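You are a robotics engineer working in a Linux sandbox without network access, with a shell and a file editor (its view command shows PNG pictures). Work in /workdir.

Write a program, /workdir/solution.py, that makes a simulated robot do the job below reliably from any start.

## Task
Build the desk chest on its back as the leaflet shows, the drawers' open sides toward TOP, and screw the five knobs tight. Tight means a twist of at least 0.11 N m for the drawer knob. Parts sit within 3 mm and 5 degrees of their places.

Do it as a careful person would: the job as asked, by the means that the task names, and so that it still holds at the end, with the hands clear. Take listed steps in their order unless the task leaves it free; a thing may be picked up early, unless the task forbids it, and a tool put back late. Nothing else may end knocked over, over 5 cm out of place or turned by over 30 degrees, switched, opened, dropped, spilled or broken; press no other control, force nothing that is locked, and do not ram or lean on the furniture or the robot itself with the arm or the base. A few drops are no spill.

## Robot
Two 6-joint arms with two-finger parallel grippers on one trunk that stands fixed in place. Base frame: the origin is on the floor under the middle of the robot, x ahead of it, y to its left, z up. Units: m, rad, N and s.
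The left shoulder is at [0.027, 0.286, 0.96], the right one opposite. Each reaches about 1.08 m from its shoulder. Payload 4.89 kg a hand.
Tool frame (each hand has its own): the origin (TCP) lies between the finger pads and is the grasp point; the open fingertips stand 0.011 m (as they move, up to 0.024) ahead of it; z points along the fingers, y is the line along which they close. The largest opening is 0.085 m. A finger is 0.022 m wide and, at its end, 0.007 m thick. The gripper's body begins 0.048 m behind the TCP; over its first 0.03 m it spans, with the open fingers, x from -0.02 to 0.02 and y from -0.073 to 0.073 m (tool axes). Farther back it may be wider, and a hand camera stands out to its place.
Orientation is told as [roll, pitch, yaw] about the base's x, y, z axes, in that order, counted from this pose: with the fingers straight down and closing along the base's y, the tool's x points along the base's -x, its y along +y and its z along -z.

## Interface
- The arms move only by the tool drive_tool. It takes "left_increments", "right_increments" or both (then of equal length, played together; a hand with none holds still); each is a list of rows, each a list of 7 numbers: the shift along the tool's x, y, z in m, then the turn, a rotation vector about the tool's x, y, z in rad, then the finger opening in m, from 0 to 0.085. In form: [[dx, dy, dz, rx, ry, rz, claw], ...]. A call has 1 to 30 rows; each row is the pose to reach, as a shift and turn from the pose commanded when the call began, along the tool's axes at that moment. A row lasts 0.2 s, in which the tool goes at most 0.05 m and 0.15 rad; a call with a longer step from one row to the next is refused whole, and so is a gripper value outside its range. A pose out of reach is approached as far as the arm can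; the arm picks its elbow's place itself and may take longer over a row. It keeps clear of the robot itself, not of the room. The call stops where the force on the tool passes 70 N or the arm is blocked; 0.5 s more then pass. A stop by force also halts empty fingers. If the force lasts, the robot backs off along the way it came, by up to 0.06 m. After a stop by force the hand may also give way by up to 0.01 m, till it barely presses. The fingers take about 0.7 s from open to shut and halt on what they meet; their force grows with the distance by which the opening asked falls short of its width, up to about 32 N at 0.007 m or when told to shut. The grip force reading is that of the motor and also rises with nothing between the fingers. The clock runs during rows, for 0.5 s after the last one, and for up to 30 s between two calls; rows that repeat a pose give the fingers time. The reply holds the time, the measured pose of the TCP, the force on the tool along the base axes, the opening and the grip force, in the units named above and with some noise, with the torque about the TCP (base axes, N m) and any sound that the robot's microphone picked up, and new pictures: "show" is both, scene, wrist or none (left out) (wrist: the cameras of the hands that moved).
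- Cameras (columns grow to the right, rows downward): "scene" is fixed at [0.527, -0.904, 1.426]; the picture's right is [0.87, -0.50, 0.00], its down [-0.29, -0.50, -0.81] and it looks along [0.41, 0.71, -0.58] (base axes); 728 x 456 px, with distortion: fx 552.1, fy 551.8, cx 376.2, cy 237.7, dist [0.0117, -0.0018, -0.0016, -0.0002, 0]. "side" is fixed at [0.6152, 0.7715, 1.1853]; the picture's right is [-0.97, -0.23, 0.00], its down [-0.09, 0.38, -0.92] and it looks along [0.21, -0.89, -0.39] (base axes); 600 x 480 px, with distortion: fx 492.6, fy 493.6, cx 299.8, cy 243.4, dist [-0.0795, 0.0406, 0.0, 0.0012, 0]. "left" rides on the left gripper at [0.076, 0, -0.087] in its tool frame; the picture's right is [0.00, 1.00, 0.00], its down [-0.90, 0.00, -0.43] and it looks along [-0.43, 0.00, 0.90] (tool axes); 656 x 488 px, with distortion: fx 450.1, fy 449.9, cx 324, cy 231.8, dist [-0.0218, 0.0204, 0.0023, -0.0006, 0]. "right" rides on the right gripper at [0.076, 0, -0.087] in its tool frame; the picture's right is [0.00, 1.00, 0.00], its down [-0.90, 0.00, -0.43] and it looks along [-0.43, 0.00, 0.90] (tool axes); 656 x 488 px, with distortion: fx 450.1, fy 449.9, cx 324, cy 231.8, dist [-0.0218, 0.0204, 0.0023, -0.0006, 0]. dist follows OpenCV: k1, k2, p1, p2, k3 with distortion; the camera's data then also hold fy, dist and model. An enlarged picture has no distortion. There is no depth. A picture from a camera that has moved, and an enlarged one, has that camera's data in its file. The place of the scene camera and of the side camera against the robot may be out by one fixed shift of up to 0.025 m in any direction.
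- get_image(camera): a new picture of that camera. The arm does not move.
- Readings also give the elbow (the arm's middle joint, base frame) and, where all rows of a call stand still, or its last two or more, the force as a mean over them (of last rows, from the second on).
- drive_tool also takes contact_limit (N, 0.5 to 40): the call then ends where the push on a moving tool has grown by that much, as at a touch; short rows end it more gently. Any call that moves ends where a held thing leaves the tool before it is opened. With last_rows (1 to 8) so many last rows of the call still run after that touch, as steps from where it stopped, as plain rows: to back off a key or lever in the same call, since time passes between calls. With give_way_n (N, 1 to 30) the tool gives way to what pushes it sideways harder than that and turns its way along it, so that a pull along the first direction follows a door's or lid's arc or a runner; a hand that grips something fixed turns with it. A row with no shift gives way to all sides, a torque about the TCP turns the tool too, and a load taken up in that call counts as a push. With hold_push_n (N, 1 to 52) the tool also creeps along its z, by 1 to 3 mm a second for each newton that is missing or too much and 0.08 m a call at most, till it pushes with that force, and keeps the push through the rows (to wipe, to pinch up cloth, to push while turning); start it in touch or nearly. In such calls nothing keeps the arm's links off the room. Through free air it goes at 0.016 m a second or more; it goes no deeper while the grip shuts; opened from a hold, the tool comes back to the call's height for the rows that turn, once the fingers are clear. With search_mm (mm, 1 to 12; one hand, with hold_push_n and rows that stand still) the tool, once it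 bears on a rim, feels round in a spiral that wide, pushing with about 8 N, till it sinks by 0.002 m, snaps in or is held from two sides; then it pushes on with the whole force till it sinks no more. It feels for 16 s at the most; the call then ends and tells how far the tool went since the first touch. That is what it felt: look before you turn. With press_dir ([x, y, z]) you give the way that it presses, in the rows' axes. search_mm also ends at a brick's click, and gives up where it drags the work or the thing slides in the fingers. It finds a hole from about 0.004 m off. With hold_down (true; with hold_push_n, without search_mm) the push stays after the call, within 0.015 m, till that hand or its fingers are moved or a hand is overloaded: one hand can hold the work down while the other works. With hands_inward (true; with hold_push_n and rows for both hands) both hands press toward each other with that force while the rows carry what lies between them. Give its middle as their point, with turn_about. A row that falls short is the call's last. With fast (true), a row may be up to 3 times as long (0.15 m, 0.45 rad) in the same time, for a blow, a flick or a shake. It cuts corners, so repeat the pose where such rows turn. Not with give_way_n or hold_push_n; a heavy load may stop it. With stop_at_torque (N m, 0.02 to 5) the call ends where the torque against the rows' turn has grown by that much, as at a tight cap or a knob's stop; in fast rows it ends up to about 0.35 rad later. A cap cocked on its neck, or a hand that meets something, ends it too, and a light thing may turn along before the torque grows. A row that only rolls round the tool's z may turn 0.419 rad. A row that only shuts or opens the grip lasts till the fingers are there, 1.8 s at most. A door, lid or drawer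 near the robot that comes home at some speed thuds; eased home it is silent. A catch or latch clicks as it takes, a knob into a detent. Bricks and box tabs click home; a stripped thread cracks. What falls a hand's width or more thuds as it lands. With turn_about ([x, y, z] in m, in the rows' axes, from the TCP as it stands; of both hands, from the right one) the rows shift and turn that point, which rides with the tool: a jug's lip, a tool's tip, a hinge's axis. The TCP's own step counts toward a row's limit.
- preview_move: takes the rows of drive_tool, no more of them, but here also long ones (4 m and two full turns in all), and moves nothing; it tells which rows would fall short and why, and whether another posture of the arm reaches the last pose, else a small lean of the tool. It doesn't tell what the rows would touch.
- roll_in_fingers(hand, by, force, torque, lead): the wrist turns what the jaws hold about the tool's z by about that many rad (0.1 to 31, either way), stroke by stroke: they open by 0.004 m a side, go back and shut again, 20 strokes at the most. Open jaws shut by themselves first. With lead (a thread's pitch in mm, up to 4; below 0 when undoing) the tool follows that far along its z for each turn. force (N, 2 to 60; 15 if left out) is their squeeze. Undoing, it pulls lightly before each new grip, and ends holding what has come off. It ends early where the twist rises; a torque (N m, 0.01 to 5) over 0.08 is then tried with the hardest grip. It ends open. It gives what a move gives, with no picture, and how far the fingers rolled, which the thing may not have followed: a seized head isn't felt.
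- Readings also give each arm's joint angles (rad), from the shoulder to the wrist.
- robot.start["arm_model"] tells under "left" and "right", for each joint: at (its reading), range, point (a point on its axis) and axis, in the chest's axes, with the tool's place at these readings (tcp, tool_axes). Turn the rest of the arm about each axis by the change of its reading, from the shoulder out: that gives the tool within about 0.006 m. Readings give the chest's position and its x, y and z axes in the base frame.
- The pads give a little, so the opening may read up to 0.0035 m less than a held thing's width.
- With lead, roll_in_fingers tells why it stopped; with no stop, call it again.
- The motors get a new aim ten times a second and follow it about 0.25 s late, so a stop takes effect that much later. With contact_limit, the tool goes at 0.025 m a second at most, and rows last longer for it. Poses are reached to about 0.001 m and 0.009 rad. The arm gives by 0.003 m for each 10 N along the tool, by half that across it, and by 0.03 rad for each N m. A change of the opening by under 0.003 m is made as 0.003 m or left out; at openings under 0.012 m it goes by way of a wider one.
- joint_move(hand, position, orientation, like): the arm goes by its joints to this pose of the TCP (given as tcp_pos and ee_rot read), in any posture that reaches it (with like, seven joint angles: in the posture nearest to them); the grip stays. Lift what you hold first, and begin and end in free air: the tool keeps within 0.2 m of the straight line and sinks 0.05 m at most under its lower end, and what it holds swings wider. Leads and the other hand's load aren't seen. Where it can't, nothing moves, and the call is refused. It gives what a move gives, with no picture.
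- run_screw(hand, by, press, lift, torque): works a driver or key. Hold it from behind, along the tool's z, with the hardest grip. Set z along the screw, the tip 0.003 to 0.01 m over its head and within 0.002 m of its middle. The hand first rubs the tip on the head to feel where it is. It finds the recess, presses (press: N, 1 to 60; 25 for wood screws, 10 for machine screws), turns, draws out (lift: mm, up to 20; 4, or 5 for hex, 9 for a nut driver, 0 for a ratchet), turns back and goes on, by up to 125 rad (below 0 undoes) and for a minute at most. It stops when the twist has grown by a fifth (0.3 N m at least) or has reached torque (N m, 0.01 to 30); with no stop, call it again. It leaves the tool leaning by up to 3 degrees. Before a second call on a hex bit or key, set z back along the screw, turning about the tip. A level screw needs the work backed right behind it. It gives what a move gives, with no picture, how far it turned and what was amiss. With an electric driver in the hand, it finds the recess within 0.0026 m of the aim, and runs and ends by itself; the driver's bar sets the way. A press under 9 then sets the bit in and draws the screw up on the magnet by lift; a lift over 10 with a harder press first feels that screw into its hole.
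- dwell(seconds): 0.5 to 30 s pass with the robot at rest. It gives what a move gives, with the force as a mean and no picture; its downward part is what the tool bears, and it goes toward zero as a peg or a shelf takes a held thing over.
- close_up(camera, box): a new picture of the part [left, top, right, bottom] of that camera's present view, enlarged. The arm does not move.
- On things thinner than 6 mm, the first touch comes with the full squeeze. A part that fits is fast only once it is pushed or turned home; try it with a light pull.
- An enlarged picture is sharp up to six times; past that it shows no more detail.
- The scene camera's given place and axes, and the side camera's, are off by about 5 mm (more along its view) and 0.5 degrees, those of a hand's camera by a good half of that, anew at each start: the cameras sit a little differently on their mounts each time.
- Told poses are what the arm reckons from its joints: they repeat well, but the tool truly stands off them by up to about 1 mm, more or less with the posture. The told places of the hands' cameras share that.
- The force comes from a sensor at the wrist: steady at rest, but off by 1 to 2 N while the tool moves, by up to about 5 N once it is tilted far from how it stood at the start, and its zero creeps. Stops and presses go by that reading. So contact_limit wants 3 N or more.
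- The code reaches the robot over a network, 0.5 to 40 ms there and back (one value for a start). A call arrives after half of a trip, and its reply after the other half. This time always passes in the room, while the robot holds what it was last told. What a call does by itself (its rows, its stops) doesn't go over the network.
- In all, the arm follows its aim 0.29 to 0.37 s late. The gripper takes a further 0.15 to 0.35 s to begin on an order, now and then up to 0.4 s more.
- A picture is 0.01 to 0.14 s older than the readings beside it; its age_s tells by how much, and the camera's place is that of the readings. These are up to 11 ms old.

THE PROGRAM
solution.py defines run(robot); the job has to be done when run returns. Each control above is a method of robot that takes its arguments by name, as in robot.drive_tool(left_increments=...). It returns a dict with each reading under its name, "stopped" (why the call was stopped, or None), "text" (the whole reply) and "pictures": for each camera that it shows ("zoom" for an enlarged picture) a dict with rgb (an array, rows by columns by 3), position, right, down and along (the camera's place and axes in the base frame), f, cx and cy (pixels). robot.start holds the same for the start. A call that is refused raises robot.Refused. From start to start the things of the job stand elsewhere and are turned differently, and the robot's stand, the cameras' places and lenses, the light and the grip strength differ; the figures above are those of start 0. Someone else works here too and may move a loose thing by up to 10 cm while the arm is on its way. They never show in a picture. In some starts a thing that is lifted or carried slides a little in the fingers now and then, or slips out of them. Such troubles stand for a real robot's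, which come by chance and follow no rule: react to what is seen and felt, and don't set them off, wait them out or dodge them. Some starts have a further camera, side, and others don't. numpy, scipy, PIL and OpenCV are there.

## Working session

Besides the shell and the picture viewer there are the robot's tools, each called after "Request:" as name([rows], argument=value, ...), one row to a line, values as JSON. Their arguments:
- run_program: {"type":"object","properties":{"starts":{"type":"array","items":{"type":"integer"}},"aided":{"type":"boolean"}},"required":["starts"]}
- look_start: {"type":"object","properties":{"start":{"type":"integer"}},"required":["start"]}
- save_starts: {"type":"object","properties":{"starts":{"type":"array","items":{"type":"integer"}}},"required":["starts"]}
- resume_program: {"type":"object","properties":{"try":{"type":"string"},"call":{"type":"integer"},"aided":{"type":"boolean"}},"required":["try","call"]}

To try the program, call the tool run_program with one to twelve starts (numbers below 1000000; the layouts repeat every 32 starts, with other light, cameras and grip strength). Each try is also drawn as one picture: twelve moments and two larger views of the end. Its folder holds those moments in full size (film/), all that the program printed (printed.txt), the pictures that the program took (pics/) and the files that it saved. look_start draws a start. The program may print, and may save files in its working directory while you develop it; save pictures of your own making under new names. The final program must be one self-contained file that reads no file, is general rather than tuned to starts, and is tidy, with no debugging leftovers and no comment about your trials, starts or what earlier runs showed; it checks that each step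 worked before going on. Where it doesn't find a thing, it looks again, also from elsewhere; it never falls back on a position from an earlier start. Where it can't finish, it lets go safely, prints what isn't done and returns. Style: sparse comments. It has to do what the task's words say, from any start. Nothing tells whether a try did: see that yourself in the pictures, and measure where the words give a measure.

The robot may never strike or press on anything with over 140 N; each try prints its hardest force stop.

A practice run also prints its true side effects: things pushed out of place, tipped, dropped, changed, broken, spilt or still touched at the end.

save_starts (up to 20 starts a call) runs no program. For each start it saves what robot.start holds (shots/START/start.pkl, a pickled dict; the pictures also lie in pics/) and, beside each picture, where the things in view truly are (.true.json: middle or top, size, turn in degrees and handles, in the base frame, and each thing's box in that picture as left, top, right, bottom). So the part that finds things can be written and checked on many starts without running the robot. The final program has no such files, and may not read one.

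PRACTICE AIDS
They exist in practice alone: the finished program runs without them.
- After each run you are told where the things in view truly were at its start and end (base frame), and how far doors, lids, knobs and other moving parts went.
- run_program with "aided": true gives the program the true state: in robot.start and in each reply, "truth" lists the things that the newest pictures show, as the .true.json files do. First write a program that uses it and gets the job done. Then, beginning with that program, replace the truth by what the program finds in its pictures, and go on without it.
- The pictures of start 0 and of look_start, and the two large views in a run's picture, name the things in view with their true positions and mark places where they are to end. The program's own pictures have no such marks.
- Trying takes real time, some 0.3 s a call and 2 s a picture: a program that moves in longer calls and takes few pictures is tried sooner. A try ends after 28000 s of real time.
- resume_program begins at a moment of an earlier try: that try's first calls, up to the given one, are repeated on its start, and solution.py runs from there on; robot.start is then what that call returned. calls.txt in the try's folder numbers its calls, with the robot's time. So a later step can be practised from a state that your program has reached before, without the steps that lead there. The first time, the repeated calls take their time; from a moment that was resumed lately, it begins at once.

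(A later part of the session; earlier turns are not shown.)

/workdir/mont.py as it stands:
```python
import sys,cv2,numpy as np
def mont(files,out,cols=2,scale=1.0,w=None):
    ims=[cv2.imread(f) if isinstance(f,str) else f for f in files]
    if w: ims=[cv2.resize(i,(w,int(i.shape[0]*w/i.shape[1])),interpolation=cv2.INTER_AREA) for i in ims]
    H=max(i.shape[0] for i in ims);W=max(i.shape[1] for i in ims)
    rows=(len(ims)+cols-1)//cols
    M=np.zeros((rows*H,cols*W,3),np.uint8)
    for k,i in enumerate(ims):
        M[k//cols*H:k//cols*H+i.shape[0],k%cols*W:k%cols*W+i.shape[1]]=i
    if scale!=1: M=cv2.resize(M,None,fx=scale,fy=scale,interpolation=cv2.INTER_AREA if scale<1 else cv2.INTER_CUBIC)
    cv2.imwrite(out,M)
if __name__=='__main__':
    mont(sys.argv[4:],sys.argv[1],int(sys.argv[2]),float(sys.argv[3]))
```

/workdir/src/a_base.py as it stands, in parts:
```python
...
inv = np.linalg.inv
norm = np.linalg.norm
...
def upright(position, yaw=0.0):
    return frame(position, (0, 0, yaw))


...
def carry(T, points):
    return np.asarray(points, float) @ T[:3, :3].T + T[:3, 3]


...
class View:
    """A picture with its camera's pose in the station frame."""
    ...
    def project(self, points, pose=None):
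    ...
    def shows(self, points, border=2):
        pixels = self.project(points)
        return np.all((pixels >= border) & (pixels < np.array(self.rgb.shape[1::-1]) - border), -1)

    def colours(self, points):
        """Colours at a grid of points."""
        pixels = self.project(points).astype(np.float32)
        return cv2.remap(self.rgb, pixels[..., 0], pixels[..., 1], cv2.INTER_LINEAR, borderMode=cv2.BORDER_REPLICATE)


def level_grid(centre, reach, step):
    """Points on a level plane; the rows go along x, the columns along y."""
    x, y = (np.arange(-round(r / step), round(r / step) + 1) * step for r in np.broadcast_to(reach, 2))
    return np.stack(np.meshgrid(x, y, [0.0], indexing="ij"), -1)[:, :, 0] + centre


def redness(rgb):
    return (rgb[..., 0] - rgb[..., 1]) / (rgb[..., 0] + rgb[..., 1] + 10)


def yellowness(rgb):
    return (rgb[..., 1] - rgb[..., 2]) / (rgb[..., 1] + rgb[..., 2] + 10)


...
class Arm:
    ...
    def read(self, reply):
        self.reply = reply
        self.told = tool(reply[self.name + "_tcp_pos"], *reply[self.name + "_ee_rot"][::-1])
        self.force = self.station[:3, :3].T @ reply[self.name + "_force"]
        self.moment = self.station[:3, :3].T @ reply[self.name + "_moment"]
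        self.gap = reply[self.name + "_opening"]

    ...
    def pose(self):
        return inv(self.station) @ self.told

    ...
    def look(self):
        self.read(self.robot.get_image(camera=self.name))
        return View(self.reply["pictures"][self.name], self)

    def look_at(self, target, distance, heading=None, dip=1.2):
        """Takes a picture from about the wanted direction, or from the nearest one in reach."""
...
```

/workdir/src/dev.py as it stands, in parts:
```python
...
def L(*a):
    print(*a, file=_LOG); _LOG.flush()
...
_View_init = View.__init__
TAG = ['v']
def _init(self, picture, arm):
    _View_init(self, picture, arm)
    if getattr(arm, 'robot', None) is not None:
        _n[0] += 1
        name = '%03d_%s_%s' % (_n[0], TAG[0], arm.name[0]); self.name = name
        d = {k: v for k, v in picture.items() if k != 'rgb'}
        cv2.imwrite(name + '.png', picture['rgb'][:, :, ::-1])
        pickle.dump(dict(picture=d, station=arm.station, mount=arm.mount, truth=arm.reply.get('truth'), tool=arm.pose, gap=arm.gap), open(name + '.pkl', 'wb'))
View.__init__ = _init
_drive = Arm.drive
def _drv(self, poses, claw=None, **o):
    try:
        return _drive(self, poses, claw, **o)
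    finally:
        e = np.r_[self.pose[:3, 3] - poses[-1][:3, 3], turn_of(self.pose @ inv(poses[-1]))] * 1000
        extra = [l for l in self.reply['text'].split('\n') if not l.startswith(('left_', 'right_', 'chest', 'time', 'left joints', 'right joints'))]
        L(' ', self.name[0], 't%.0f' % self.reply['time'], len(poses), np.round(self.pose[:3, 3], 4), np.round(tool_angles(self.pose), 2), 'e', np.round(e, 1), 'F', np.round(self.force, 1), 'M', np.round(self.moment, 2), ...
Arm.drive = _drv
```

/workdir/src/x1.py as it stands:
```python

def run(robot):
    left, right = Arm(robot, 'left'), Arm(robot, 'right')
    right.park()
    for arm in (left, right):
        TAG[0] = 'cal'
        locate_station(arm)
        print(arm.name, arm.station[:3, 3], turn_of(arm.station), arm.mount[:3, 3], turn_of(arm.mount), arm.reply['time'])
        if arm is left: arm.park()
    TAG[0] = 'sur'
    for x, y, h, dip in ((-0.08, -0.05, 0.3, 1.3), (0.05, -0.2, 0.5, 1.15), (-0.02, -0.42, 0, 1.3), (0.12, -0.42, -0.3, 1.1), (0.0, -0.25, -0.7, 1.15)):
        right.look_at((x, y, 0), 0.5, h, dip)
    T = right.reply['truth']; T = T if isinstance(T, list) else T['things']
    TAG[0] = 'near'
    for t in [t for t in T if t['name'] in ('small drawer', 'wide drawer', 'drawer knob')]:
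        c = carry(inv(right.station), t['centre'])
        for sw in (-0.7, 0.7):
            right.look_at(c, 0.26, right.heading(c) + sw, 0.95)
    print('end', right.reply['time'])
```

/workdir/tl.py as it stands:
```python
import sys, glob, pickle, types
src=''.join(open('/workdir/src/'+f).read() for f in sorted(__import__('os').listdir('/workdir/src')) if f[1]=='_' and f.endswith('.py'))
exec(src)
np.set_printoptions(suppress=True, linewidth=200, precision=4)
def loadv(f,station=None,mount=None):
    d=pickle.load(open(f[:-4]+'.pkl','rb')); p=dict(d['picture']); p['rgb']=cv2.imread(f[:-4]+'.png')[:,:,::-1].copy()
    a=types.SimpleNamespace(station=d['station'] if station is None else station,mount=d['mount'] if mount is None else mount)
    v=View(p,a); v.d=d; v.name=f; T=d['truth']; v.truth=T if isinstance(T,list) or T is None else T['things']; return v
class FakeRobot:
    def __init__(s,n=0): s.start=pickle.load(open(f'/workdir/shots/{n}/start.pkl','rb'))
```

```bash
cd /workdir && python3 - <<'E'
import re
s=open('src/a_base.py').read()
s=s.replace('''        self.read(self.robot.get_image(camera=self.name))
        return View(self.reply["pictures"][self.name], self)
''','''        return View(self.robot.get_image(camera=self.name)["pictures"][self.name], self)
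''')
open('src/a_base.py','w').write(s)
s=open('src/dev.py').read()
s=s.replace("truth=arm.reply.get('truth')","truth=TRUTH[0]")
s=s.replace("TAG = ['v']","""TAG = ['v']
TRUTH = [None]
class Spy:
    def __init__(s, robot): s._r = robot; s.start = robot.start; s.Refused = robot.Refused; s.n = 0
    def __getattr__(s, k):
        f = getattr(s._r, k)
        def g(**kw):
            r = f(**kw); s.n += 1; CALLS[0] = s.n
            if r.get('truth') and r.get('pictures'):
                T = r['truth']; TRUTH[0] = T if isinstance(T, list) else T['things']
            return r
        return g
CALLS = [0]""")
s=s.replace("L(' ', self.name[0],","L(' ', CALLS[0], self.name[0],")
open('src/dev.py','w').write(s)
s=open('src/x1.py').read()
s=s.replace("def run(robot):\n","def run(robot):\n    robot = Spy(robot)\n").replace("    T = right.reply['truth']; T = T if isinstance(T, list) else T['things']\n","    T = list(seen.values())\n").replace("        right.look_at((x, y, 0), 0.5, h, dip)\n","        right.look_at((x, y, 0), 0.5, h, dip)\n        seen.update({tuple(t['centre']): t for t in TRUTH[0]})\n").replace("    TAG[0] = 'sur'\n","    TAG[0] = 'sur'; seen = {}\n")
open('src/x1.py','w').write(s)
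E
cat > b.sh <<'E'
#!/bin/bash
# b.sh [experiment] : builds solution.py with debug hooks
cd /workdir; cat src/?_*.py src/dev.py ${1:+src/$1.py} > solution.py; python3 -m pyflakes solution.py 2>/dev/null | grep -v "redefinition\|imported but" ; python3 -c "import ast;ast.parse(open('solution.py').read())"
E
chmod +x b.sh; ./b.sh x1; python3 -c "import pyflakes" 
```

```text
Traceback (most recent call last):
  File "<string>", line 1, in <module>
    import pyflakes
ModuleNotFoundError: No module named 'pyflakes'
```

Request:
run_program(starts=[0], aided=true)

```text
start 0: the program ran to its end; ended at 104 s after 72 calls; force stops 0; side effects: none; picture: runs/016_start0/film.png
truly, at the start (base frame, m): chest side middle [0.79, 0.32, 0.789], turned 90.0 degrees; chest side middle [0.789, 0.265, 0.789], turned -90.0 degrees; chest top middle [0.96, 0.22, 0.787], turned -90.0 degrees; chest shelf middle [1.01, 0.22, 0.787], turned -90.0 degrees; chest floor middle [0.91, 0.22, 0.787], turned -90.0 degrees; drawer divider middle [0.835, 0.21, 0.786], turned -90.0 degrees; drawer divider middle [0.835, 0.158, 0.786], turned -90.0 degrees; drawer divider middle [0.835, 0.106, 0.786], turned -90.0 degrees; chest foot middle [0.74, 0.195, 0.787], turned -90.0 degrees; chest foot middle [0.74, 0.125, 0.787], turned -90.0 degrees; small drawer middle [1.075, -0.25, 0.787], turned -55.0 degrees; small drawer middle [0.794, -0.46, 0.787], turned 157.0 degrees; small drawer middle [0.903, -0.335, 0.787], turned -67.0 degrees; wide drawer middle [1.073, -0.386, 0.787], turned -89.0 degrees; wide drawer middle [0.961, -0.44, 0.787], turned -156.0 degrees; drawer knob middle [0.785, -0.311, 0.751], turned 155.0 degrees
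truly, at the end (base frame, m): chest side middle [0.79, 0.32, 0.789], turned 90.0 degrees; chest side middle [0.789, 0.265, 0.789], turned -90.0 degrees; chest top middle [0.96, 0.22, 0.787], turned -90.0 degrees; chest shelf middle [1.01, 0.22, 0.787], turned -90.0 degrees; chest floor middle [0.91, 0.22, 0.787], turned -90.0 degrees; drawer divider middle [0.835, 0.21, 0.786], turned -90.0 degrees; drawer divider middle [0.835, 0.158, 0.786], turned -90.0 degrees; drawer divider middle [0.835, 0.106, 0.786], turned -90.0 degrees; chest foot middle [0.74, 0.195, 0.787], turned -90.0 degrees; chest foot middle [0.74, 0.125, 0.787], turned -90.0 degrees; small drawer middle [1.075, -0.25, 0.787], turned -55.0 degrees; small drawer middle [0.794, -0.46, 0.787], turned 157.0 degrees; small drawer middle [0.903, -0.335, 0.787], turned -67.0 degrees; wide drawer middle [1.073, -0.386, 0.787], turned -89.0 degrees; wide drawer middle [0.961, -0.44, 0.787], turned -156.0 degrees; drawer knob middle [0.785, -0.311, 0.751], turned 155.0 degrees
left [ 0.8997 -0.1011  0.7398] [-0.0006  0.0006  0.0015] [ 0.0013 -0.0008 -0.005 ] [-0.0022  0.0056 -0.0006] 23.8
right [ 0.9001 -0.102   0.7396] [-0.0006  0.0012 -0.0027] [ 0.0007 -0.0011  0.0007] [-0.0061  0.0021 -0.0015] 51.4
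end 103.9
```

```bash
cd /workdir && python3 mont.py tmp/a.png 6 0.48 $(ls runs/016_start0/0*.png | sed -n '1,5p;10,14p;19,32p'); grep -c . runs/016_start0/log.txt; tail -5 runs/016_start0/log.txt
```

```text
37
  63 r t90 13 [ 0.0875 -0.3618  0.2119] [ 0.73 -0.33 -0.  ] e [-0.1 -0.3  0.1 -1.3  0.9 -4.6] F [-0.6  0.4  0.6] M [-0.06 -0.08 -0.02] g 0.0853 m0.025  
  65 r t94 14 [ 0.0155 -0.2981  0.1871] [-0.72 -0.18  0.  ] e [-0.2 -0.5  0.6  1.3 -3.4  1.4] F [ 0.7 -0.2  0.2] M [0.04 0.12 0.  ] g 0.0853 m0.078  
  67 r t97 13 [ 0.0138 -0.3766  0.1859] [ 0.68 -0.18  0.  ] e [-0.5 -0.3 -0.6  2.4  1.3  3.6] F [-0.6  0.2  0.3] M [-0.01 -0.07  0.01] g 0.0853 m0.077  
  69 r t100 13 [-0.1668 -0.1776  0.1501] [-0.55 -0.17  0.  ] e [-0.1 -0.1 -0.3  2.6  2.1 -2.3] F [ 0.2 -0.2  0.8] M [0.05 0.07 0.03] g 0.0853 m0.250  
  71 r t104 15 [-0.1545 -0.255   0.1507] [ 0.85 -0.17  0.  ] e [0.3 0.3 0.3 0.3 4.3 3.3] F [-0.1  0.4  0.7] M [-0.05 -0.01  0.01] g 0.0853 m0.248  
```

View /workdir/tmp/a.png

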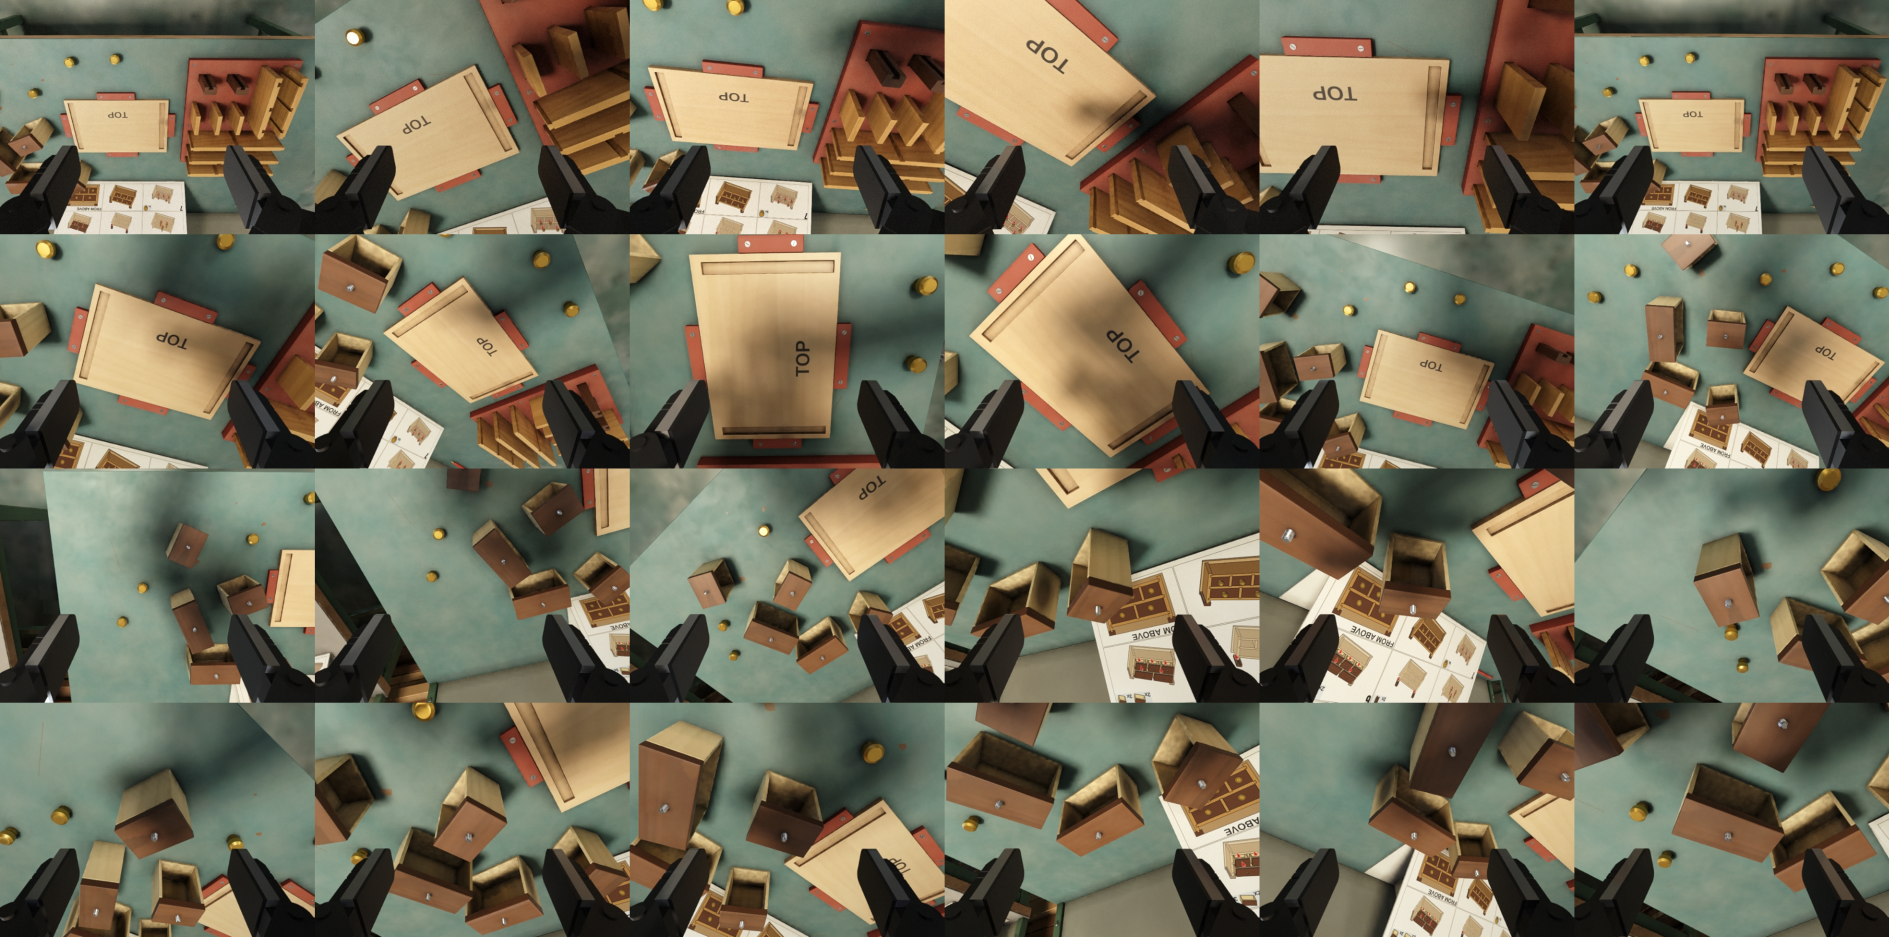

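Request:
run_program(starts=[2,7,9,14], aided=true)

```text
start 2: the program ran to its end; ended at 104 s after 72 calls; force stops 0; side effects: none; picture: runs/017_start2/film.png
truly, at the start (base frame, m): chest side middle [0.74, 0.37, 0.789], turned 90.0 degrees; chest side middle [0.739, 0.315, 0.789], turned -90.0 degrees; chest top middle [0.91, 0.27, 0.787], turned -90.0 degrees; chest shelf middle [0.96, 0.27, 0.787], turned -90.0 degrees; chest floor middle [0.86, 0.27, 0.787], turned -90.0 degrees; drawer divider middle [0.785, 0.26, 0.786], turned -90.0 degrees; drawer divider middle [0.785, 0.208, 0.786], turned -90.0 degrees; drawer divider middle [0.785, 0.156, 0.786], turned -90.0 degrees; chest foot middle [0.69, 0.245, 0.787], turned -90.0 degrees; chest foot middle [0.69, 0.175, 0.787], turned -90.0 degrees; small drawer middle [1.027, -0.236, 0.787], turned -10.0 degrees; small drawer middle [1.047, -0.357, 0.787], turned 55.0 degrees; small drawer middle [0.718, -0.328, 0.787], turned -80.0 degrees; wide drawer middle [0.996, -0.524, 0.787], turned 45.0 degrees; wide drawer middle [0.877, -0.308, 0.787], turned -97.0 degrees; drawer knob middle [0.64, -0.094, 0.751], turned -127.0 degrees
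truly, at the end (base frame, m): chest side middle [0.74, 0.37, 0.789], turned 90.0 degrees; chest side middle [0.739, 0.315, 0.789], turned -90.0 degrees; chest top middle [0.91, 0.27, 0.787], turned -90.0 degrees; chest shelf middle [0.96, 0.27, 0.787], turned -90.0 degrees; chest floor middle [0.86, 0.27, 0.787], turned -90.0 degrees; drawer divider middle [0.785, 0.26, 0.786], turned -90.0 degrees; drawer divider middle [0.785, 0.208, 0.786], turned -90.0 degrees; drawer divider middle [0.785, 0.156, 0.786], turned -90.0 degrees; chest foot middle [0.69, 0.245, 0.787], turned -90.0 degrees; chest foot middle [0.69, 0.175, 0.787], turned -90.0 degrees; small drawer middle [1.027, -0.236, 0.787], turned -10.0 degrees; small drawer middle [1.047, -0.357, 0.787], turned 55.0 degrees; small drawer middle [0.718, -0.328, 0.787], turned -80.0 degrees; wide drawer middle [0.996, -0.524, 0.787], turned 45.0 degrees; wide drawer middle [0.877, -0.308, 0.787], turned -97.0 degrees; drawer knob middle [0.64, -0.094, 0.751], turned -127.0 degrees
left [ 0.8488 -0.05    0.7394] [-0.0001  0.0003 -0.0004] [-0.0019 -0.0005 -0.0028] [-0.0067  0.0031 -0.0022] 25.4
right [ 0.8485 -0.051   0.7395] [-0.0004  0.0017 -0.0036] [0.0019 0.0001 0.0035] [ 0.0032 -0.0006  0.0013] 52.4
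end 103.8

start 7: the program ran to its end; ended at 106 s after 72 calls; force stops 0; side effects: none; picture: runs/017_start7/film.png
truly, at the start (base frame, m): chest side middle [0.74, 0.37, 0.789], turned 90.0 degrees; chest side middle [0.739, 0.315, 0.789], turned -90.0 degrees; chest top middle [0.91, 0.27, 0.787], turned -90.0 degrees; chest shelf middle [0.96, 0.27, 0.787], turned -90.0 degrees; chest floor middle [0.86, 0.27, 0.787], turned -90.0 degrees; drawer divider middle [0.785, 0.26, 0.786], turned -90.0 degrees; drawer divider middle [0.785, 0.208, 0.786], turned -90.0 degrees; drawer divider middle [0.785, 0.156, 0.786], turned -90.0 degrees; chest foot middle [0.69, 0.245, 0.787], turned -90.0 degrees; chest foot middle [0.69, 0.175, 0.787], turned -90.0 degrees; small drawer middle [1.019, -0.145, 0.787], turned -86.0 degrees; small drawer middle [0.742, -0.41, 0.787], turned -163.0 degrees; small drawer middle [0.83, -0.512, 0.787], turned -73.0 degrees; wide drawer middle [0.912, -0.29, 0.787], turned 156.0 degrees; wide drawer middle [1.039, -0.443, 0.787], turned 18.0 degrees; drawer knob middle [0.684, -0.001, 0.751], turned -88.0 degrees
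truly, at the end (base frame, m): chest side middle [0.74, 0.37, 0.789], turned 90.0 degrees; chest side middle [0.739, 0.315, 0.789], turned -90.0 degrees; chest top middle [0.91, 0.27, 0.787], turned -90.0 degrees; chest shelf middle [0.96, 0.27, 0.787], turned -90.0 degrees; chest floor middle [0.86, 0.27, 0.787], turned -90.0 degrees; drawer divider middle [0.785, 0.26, 0.786], turned -90.0 degrees; drawer divider middle [0.785, 0.208, 0.786], turned -90.0 degrees; drawer divider middle [0.785, 0.156, 0.786], turned -90.0 degrees; chest foot middle [0.69, 0.245, 0.787], turned -90.0 degrees; chest foot middle [0.69, 0.175, 0.787], turned -90.0 degrees; small drawer middle [1.019, -0.145, 0.787], turned -86.0 degrees; small drawer middle [0.742, -0.41, 0.787], turned -163.0 degrees; small drawer middle [0.83, -0.512, 0.787], turned -73.0 degrees; wide drawer middle [0.912, -0.29, 0.787], turned 156.0 degrees; wide drawer middle [1.039, -0.443, 0.787], turned 18.0 degrees; drawer knob middle [0.684, -0.001, 0.751], turned -88.0 degrees
left [ 0.8485 -0.0507  0.7392] [-0.0004  0.0018  0.0015] [-0.0005  0.0008 -0.0017] [ 0.0014  0.0024 -0.0004] 25.3
right [ 0.8492 -0.0515  0.7406] [-0.0009 -0.0003  0.0002] [-0.0016  0.      0.0078] [-0.0036  0.001  -0.0025] 52.7
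end 106.0

start 9: the program ran to its end; ended at 102 s after 72 calls; force stops 0; side effects: none; picture: runs/017_start9/film.png
truly, at the start (base frame, m): chest side middle [0.74, 0.47, 0.789], turned 90.0 degrees; chest side middle [0.739, 0.415, 0.789], turned -90.0 degrees; chest top middle [0.91, 0.37, 0.787], turned -90.0 degrees; chest shelf middle [0.96, 0.37, 0.787], turned -90.0 degrees; chest floor middle [0.86, 0.37, 0.787], turned -90.0 degrees; drawer divider middle [0.785, 0.36, 0.786], turned -90.0 degrees; drawer divider middle [0.785, 0.308, 0.786], turned -90.0 degrees; drawer divider middle [0.785, 0.256, 0.786], turned -90.0 degrees; chest foot middle [0.69, 0.345, 0.787], turned -90.0 degrees; chest foot middle [0.69, 0.275, 0.787], turned -90.0 degrees; small drawer middle [0.696, -0.26, 0.787], turned 66.0 degrees; small drawer middle [0.801, -0.199, 0.787], turned 155.0 degrees; small drawer middle [0.809, -0.475, 0.787], turned -118.0 degrees; wide drawer middle [1.065, -0.126, 0.787], turned 96.0 degrees; wide drawer middle [0.993, -0.331, 0.787], turned 157.0 degrees; drawer knob middle [0.719, -0.356, 0.751], turned 122.0 degrees
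truly, at the end (base frame, m): chest side middle [0.74, 0.47, 0.789], turned 90.0 degrees; chest side middle [0.739, 0.415, 0.789], turned -90.0 degrees; chest top middle [0.91, 0.37, 0.787], turned -90.0 degrees; chest shelf middle [0.96, 0.37, 0.787], turned -90.0 degrees; chest floor middle [0.86, 0.37, 0.787], turned -90.0 degrees; drawer divider middle [0.785, 0.36, 0.786], turned -90.0 degrees; drawer divider middle [0.785, 0.308, 0.786], turned -90.0 degrees; drawer divider middle [0.785, 0.256, 0.786], turned -90.0 degrees; chest foot middle [0.69, 0.345, 0.787], turned -90.0 degrees; chest foot middle [0.69, 0.275, 0.787], turned -90.0 degrees; small drawer middle [0.696, -0.26, 0.787], turned 66.0 degrees; small drawer middle [0.801, -0.199, 0.787], turned 155.0 degrees; small drawer middle [0.809, -0.475, 0.787], turned -118.0 degrees; wide drawer middle [1.065, -0.126, 0.787], turned 96.0 degrees; wide drawer middle [0.993, -0.331, 0.787], turned 157.0 degrees; drawer knob middle [0.719, -0.356, 0.751], turned 122.0 degrees
left [0.8496 0.0494 0.7395] [-0.0001  0.0013  0.0018] [-0.0022  0.001  -0.0022] [-0.0039 -0.0005 -0.0017] 24.6
right [0.8498 0.0487 0.7394] [ 0.0005  0.0015 -0.0019] [ 0.001  -0.0014 -0.0017] [-0.0038  0.003   0.0022] 50.2
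end 101.5

start 14: the program ran to its end; ended at 104 s after 72 calls; force stops 0; side effects: none; picture: runs/017_start14/film.png
truly, at the start (base frame, m): chest side middle [0.74, 0.32, 0.789], turned 90.0 degrees; chest side middle [0.739, 0.265, 0.789], turned -90.0 degrees; chest top middle [0.91, 0.22, 0.787], turned -90.0 degrees; chest shelf middle [0.96, 0.22, 0.787], turned -90.0 degrees; chest floor middle [0.86, 0.22, 0.787], turned -90.0 degrees; drawer divider middle [0.785, 0.21, 0.786], turned -90.0 degrees; drawer divider middle [0.785, 0.158, 0.786], turned -90.0 degrees; drawer divider middle [0.785, 0.106, 0.786], turned -90.0 degrees; chest foot middle [0.69, 0.195, 0.787], turned -90.0 degrees; chest foot middle [0.69, 0.125, 0.787], turned -90.0 degrees; small drawer middle [1.012, -0.107, 0.787], turned 29.0 degrees; small drawer middle [0.724, -0.577, 0.787], turned -86.0 degrees; small drawer middle [0.932, -0.651, 0.787], turned -126.0 degrees; wide drawer middle [0.953, -0.366, 0.787], turned -64.0 degrees; wide drawer middle [0.999, -0.505, 0.787], turned -111.0 degrees; drawer knob middle [0.687, -0.178, 0.751], turned -21.0 degrees
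truly, at the end (base frame, m): chest side middle [0.74, 0.32, 0.789], turned 90.0 degrees; chest side middle [0.739, 0.265, 0.789], turned -90.0 degrees; chest top middle [0.91, 0.22, 0.787], turned -90.0 degrees; chest shelf middle [0.96, 0.22, 0.787], turned -90.0 degrees; chest floor middle [0.86, 0.22, 0.787], turned -90.0 degrees; drawer divider middle [0.785, 0.21, 0.786], turned -90.0 degrees; drawer divider middle [0.785, 0.158, 0.786], turned -90.0 degrees; drawer divider middle [0.785, 0.106, 0.786], turned -90.0 degrees; chest foot middle [0.69, 0.195, 0.787], turned -90.0 degrees; chest foot middle [0.69, 0.125, 0.787], turned -90.0 degrees; small drawer middle [1.012, -0.107, 0.787], turned 29.0 degrees; small drawer middle [0.724, -0.577, 0.787], turned -86.0 degrees; small drawer middle [0.932, -0.651, 0.787], turned -126.0 degrees; wide drawer middle [0.953, -0.366, 0.787], turned -64.0 degrees; wide drawer middle [0.999, -0.505, 0.787], turned -111.0 degrees; drawer knob middle [0.687, -0.178, 0.751], turned -21.0 degrees
left [ 0.8507 -0.1007  0.7405] [ 0.0003 -0.0012 -0.0019] [ 0.0022 -0.0011  0.0012] [0.004  0.0013 0.0004] 23.9
right [ 0.8506 -0.0997  0.7401] [ 0.0011  0.0007 -0.0025] [-0.0021 -0.0022  0.0005] [0.0002 0.0076 0.0039] 51.1
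end 103.6
```

```bash
cd /workdir && python3 - <<'E'
from tl import *
for d in sorted(glob.glob('runs/01[67]_start*')):
    V=[loadv(f) for f in sorted(glob.glob(d+'/0*_sur_r.png')+glob.glob(d+'/0*_near_r.png'))]
    S={k:[] for k in('top','closed','open','knob','bench','panel')}
    for v in V:
        B=inv(v.d['station'])
        for t in v.truth:
            c=carry(B,t['centre'])
            if t['name'] in('small drawer','wide drawer'):
                T=upright((*c[:2],0.085),np.radians(t['yaw']))
                g=carry(T,level_grid((0,0,0),(0.03,0.02),0.004)); 
                if (v.project(g)[...,1]<320).all() and v.shows(g).all(): S['top'].append(np.median(v.colours(g).reshape(-1,3),0))
                for s,k in((1,'closed'),(-1,'open')):
                    g=level_grid((0,0,0),(0.025,0.02),0.004); g=carry(T,np.stack([g[...,0],0*g[...,0]+s*0.025,g[...,1]-0.04],-1))
                    n=T[:3,1]*s; e=v.pose[:3,3]-g[0,0]
                    if n@e/norm(e)>0.3 and (v.project(g)[...,1]<320).all() and v.shows(g).all(): S[k].append(np.median(v.colours(g).reshape(-1,3),0))
            if 'knob' in t['name']:
                g=level_grid((*c[:2],0.02),0.006,0.002)
                if (v.project(g)[...,1]<320).all() and v.shows(g).all(): S['knob'].append(np.median(v.colours(g).reshape(-1,3),0))
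        for k,c in(('bench',(-0.15,-0.4,0)),('panel',(0.02,-0.05,0.01))):
            g=level_grid(c,0.03,0.005)
            if (v.project(g)[...,1]<320).all() and v.shows(g).all(): S[k].append(np.median(v.colours(g).reshape(-1,3),0))
    print(d)
    for k,a in S.items():
        if a: a=np.array(a); print('  %-7s'%k,len(a),'red',np.percentile(redness(a),[0,50,100]).round(2),'yel',np.percentile(yellowness(a),[0,50,100]).round(2),'R',np.percentile(a[:,0],[0,50,100]).round())
rows=[]
for d in ('runs/016_start0','runs/017_start2','runs/017_start14'):
    v=loadv(sorted(glob.glob(d+'/0*_near_r.png'))[5]); r=cv2.GaussianBlur(v.rgb,(0,0),0.8)
    g=lambda a: cv2.cvtColor(np.clip(a,0,255).astype(np.uint8),cv2.COLOR_GRAY2BGR)
    rows.append(np.hstack([v.rgb[:,:,::-1].astype(np.uint8),g(redness(r)*700+70),g((redness(r)-0.6*yellowness(r))*900+90)]))
cv2.imwrite('tmp/a.png',cv2.resize(np.vstack(rows),None,fx=0.8,fy=0.8,interpolation=cv2.INTER_AREA))
E
```

```text
runs/016_start0
  top     20 red [0.13 0.18 0.21] yel [0.12 0.18 0.23] R [ 54. 128. 174.]
  closed  1 red [0.05 0.05 0.05] yel [0.16 0.16 0.16] R [103. 103. 103.]
  open    20 red [0.1  0.13 0.16] yel [0.2  0.23 0.26] R [ 34.  55. 140.]
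  knob    8 red [0.   0.12 0.14] yel [0.14 0.41 0.45] R [122. 171. 255.]
  bench   4 red [-0.08 -0.06 -0.04] yel [0.06 0.06 0.07] R [ 74. 126. 153.]
  panel   2 red [0.09 0.1  0.11] yel [0.17 0.17 0.18] R [145. 177. 209.]
runs/017_start14
  top     8 red [0.14 0.22 0.28] yel [0.11 0.21 0.23] R [ 64. 119. 147.]
  closed  1 red [0.17 0.17 0.17] yel [0.29 0.29 0.29] R [111. 111. 111.]
  open    12 red [0.11 0.18 0.2 ] yel [0.17 0.26 0.32] R [ 28.  61. 169.]
  knob    4 red [0.11 0.18 0.22] yel [0.36 0.47 0.52] R [143. 173. 208.]
  bench   3 red [-0.02 -0.01 -0.01] yel [0.06 0.08 0.1 ] R [ 77. 104. 139.]
  panel   2 red [0.12 0.15 0.17] yel [0.17 0.2  0.23] R [138. 170. 202.]
runs/017_start2
  top     10 red [0.08 0.17 0.23] yel [0.1  0.2  0.25] R [ 59. 126. 178.]
  closed  8 red [0.07 0.09 0.1 ] yel [0.23 0.23 0.25] R [134. 144. 154.]
  open    7 red [0.11 0.14 0.17] yel [0.23 0.26 0.3 ] R [ 33.  86. 122.]
  knob    4 red [0.1  0.11 0.15] yel [0.41 0.44 0.51] R [164. 169. 186.]
  bench   3 red [-0.05 -0.05 -0.04] yel [0.06 0.07 0.09] R [ 84. 142. 154.]
  panel   2 red [0.06 0.09 0.11] yel [0.16 0.19 0.21] R [164. 179. 194.]
runs/017_start7
  top     7 red [0.12 0.16 0.23] yel [0.11 0.15 0.21] R [ 85. 141. 186.]
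  closed  5 red [0.08 0.09 0.11] yel [0.19 0.2  0.26] R [126. 136. 142.]
  open    8 red [0.14 0.15 0.19] yel [0.22 0.26 0.29] R [28. 53. 82.]
  knob    3 red [0.14 0.15 0.17] yel [0.44 0.47 0.5 ] R [172. 176. 186.]
  bench   4 red [-0.04 -0.03 -0.02] yel [0.04 0.05 0.09] R [ 84. 135. 161.]
  panel   2 red [0.08 0.1  0.12] yel [0.15 0.18 0.2 ] R [172. 200. 227.]
runs/017_start9
  top     19 red [0.12 0.2  0.27] yel [0.1  0.2  0.24] R [ 67. 172. 207.]
  closed  8 red [0.09 0.12 0.13] yel [0.18 0.2  0.24] R [130. 171. 225.]
  open    3 red [0.19 0.2  0.2 ] yel [0.28 0.29 0.31] R [50. 61. 75.]
  knob    8 red [0.08 0.14 0.18] yel [0.18 0.4  0.48] R [179. 221. 251.]
  bench   7 red [-0.01  0.    0.04] yel [0.07 0.08 0.16] R [ 89. 173. 181.]
  panel   2 red [0.11 0.13 0.14] yel [0.17 0.19 0.2 ] R [204. 215. 226.]
```

View /workdir/tmp/a.png

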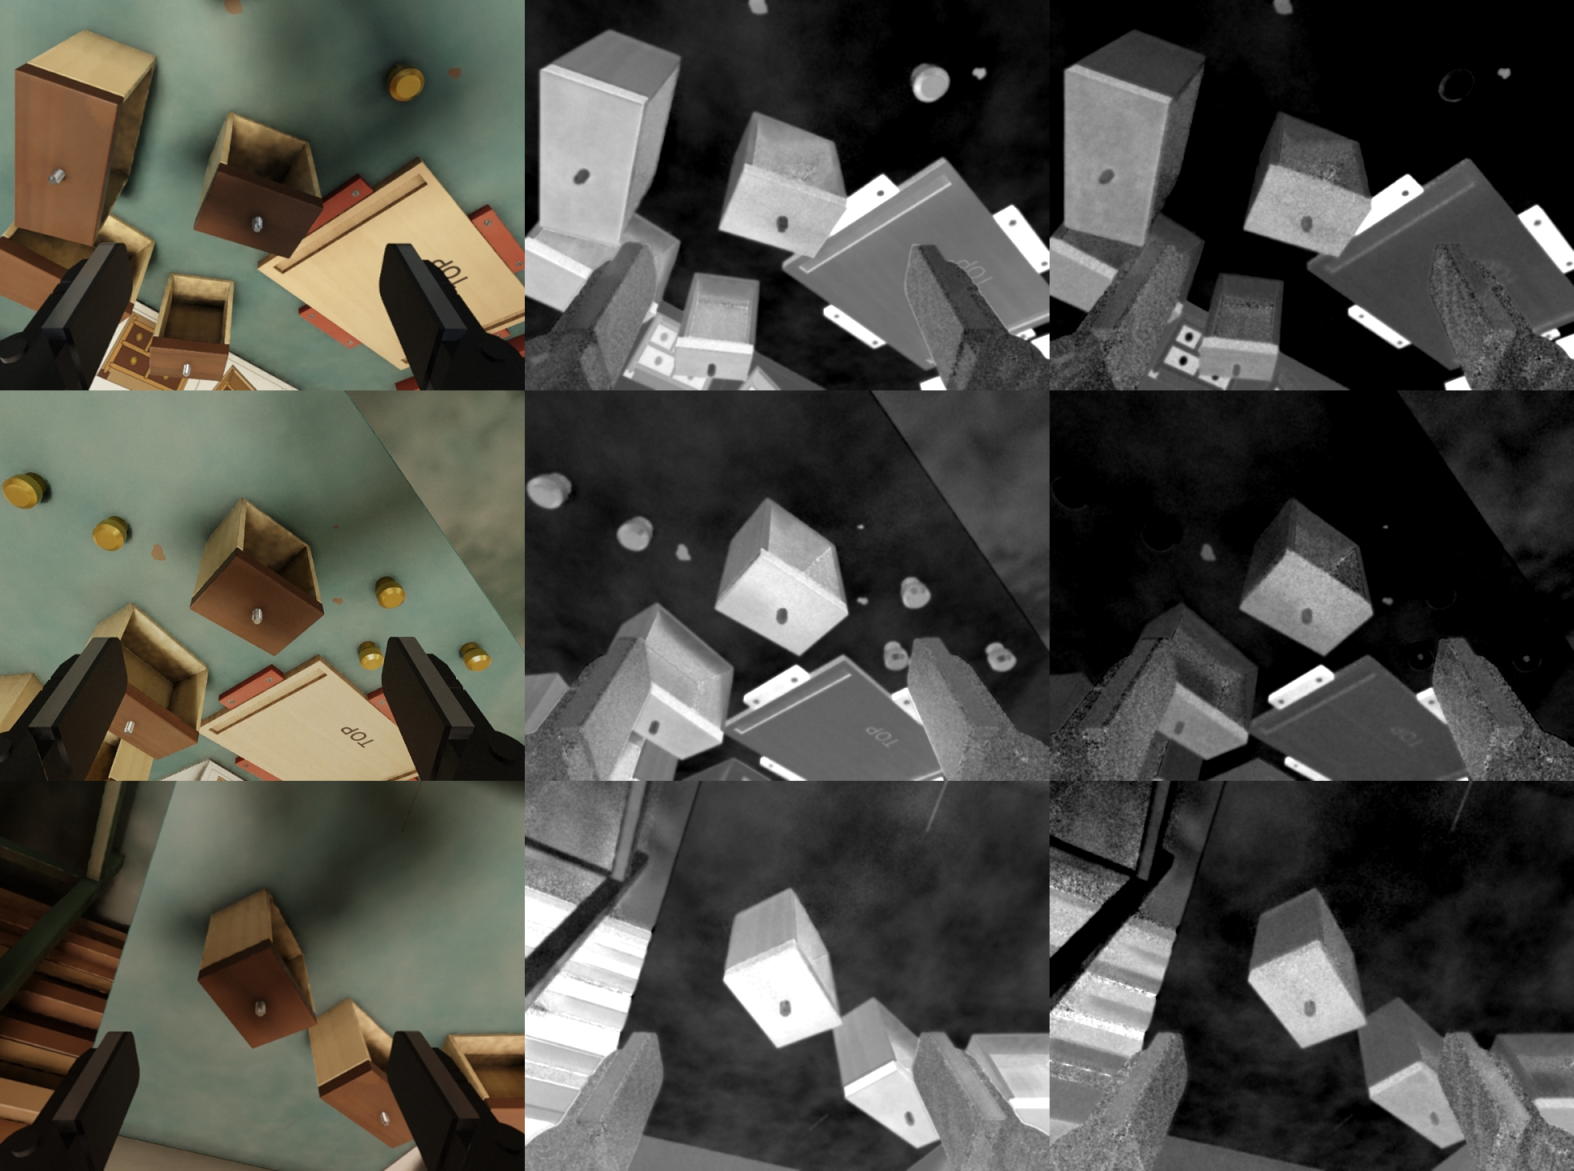

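```bash
cd /workdir && ls runs/012_start1/*.png runs/011_start1/*.png runs/008_start1/*.png runs/014_start1/*.png | tr '\n' ' '; python3 mont.py tmp/a.png 3 0.8 runs/005_start1/k0_z0.png runs/005_start1/k1_z0.png runs/014_start1/k_onL.png runs/012_start1/k_hand.png runs/012_start1/k_over.png runs/012_start1/s1_over.png
```

```text
runs/008_start1/end.png runs/008_start1/film.png runs/008_start1/floor_over.png runs/008_start1/floor_overR.png runs/008_start1/floor_stuck.png runs/008_start1/top_over.png runs/008_start1/top_overR.png runs/011_start1/d0_over.png runs/011_start1/d1_over.png runs/011_start1/d2_over.png runs/011_start1/end.png runs/011_start1/f0_over.png runs/011_start1/f1_over.png runs/011_start1/f1_stuck.png runs/011_start1/film.png runs/011_start1/floor_over.png runs/011_start1/mid.png runs/011_start1/shelf_over.png runs/011_start1/top_over.png runs/012_start1/carcass.png runs/012_start1/film.png runs/012_start1/k_hand.png runs/012_start1/k_look.png runs/012_start1/k_onL.png runs/012_start1/k_over.png runs/012_start1/k_overL.png runs/012_start1/s0_in.png runs/012_start1/s0_look.png runs/012_start1/s0_over.png runs/012_start1/s0_overL.png runs/012_start1/s1_in.png runs/012_start1/s1_look.png runs/012_start1/s1_over.png runs/012_start1/s1_overL.png runs/014_start1/film.png runs/014_start1/k_onL.png 
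```

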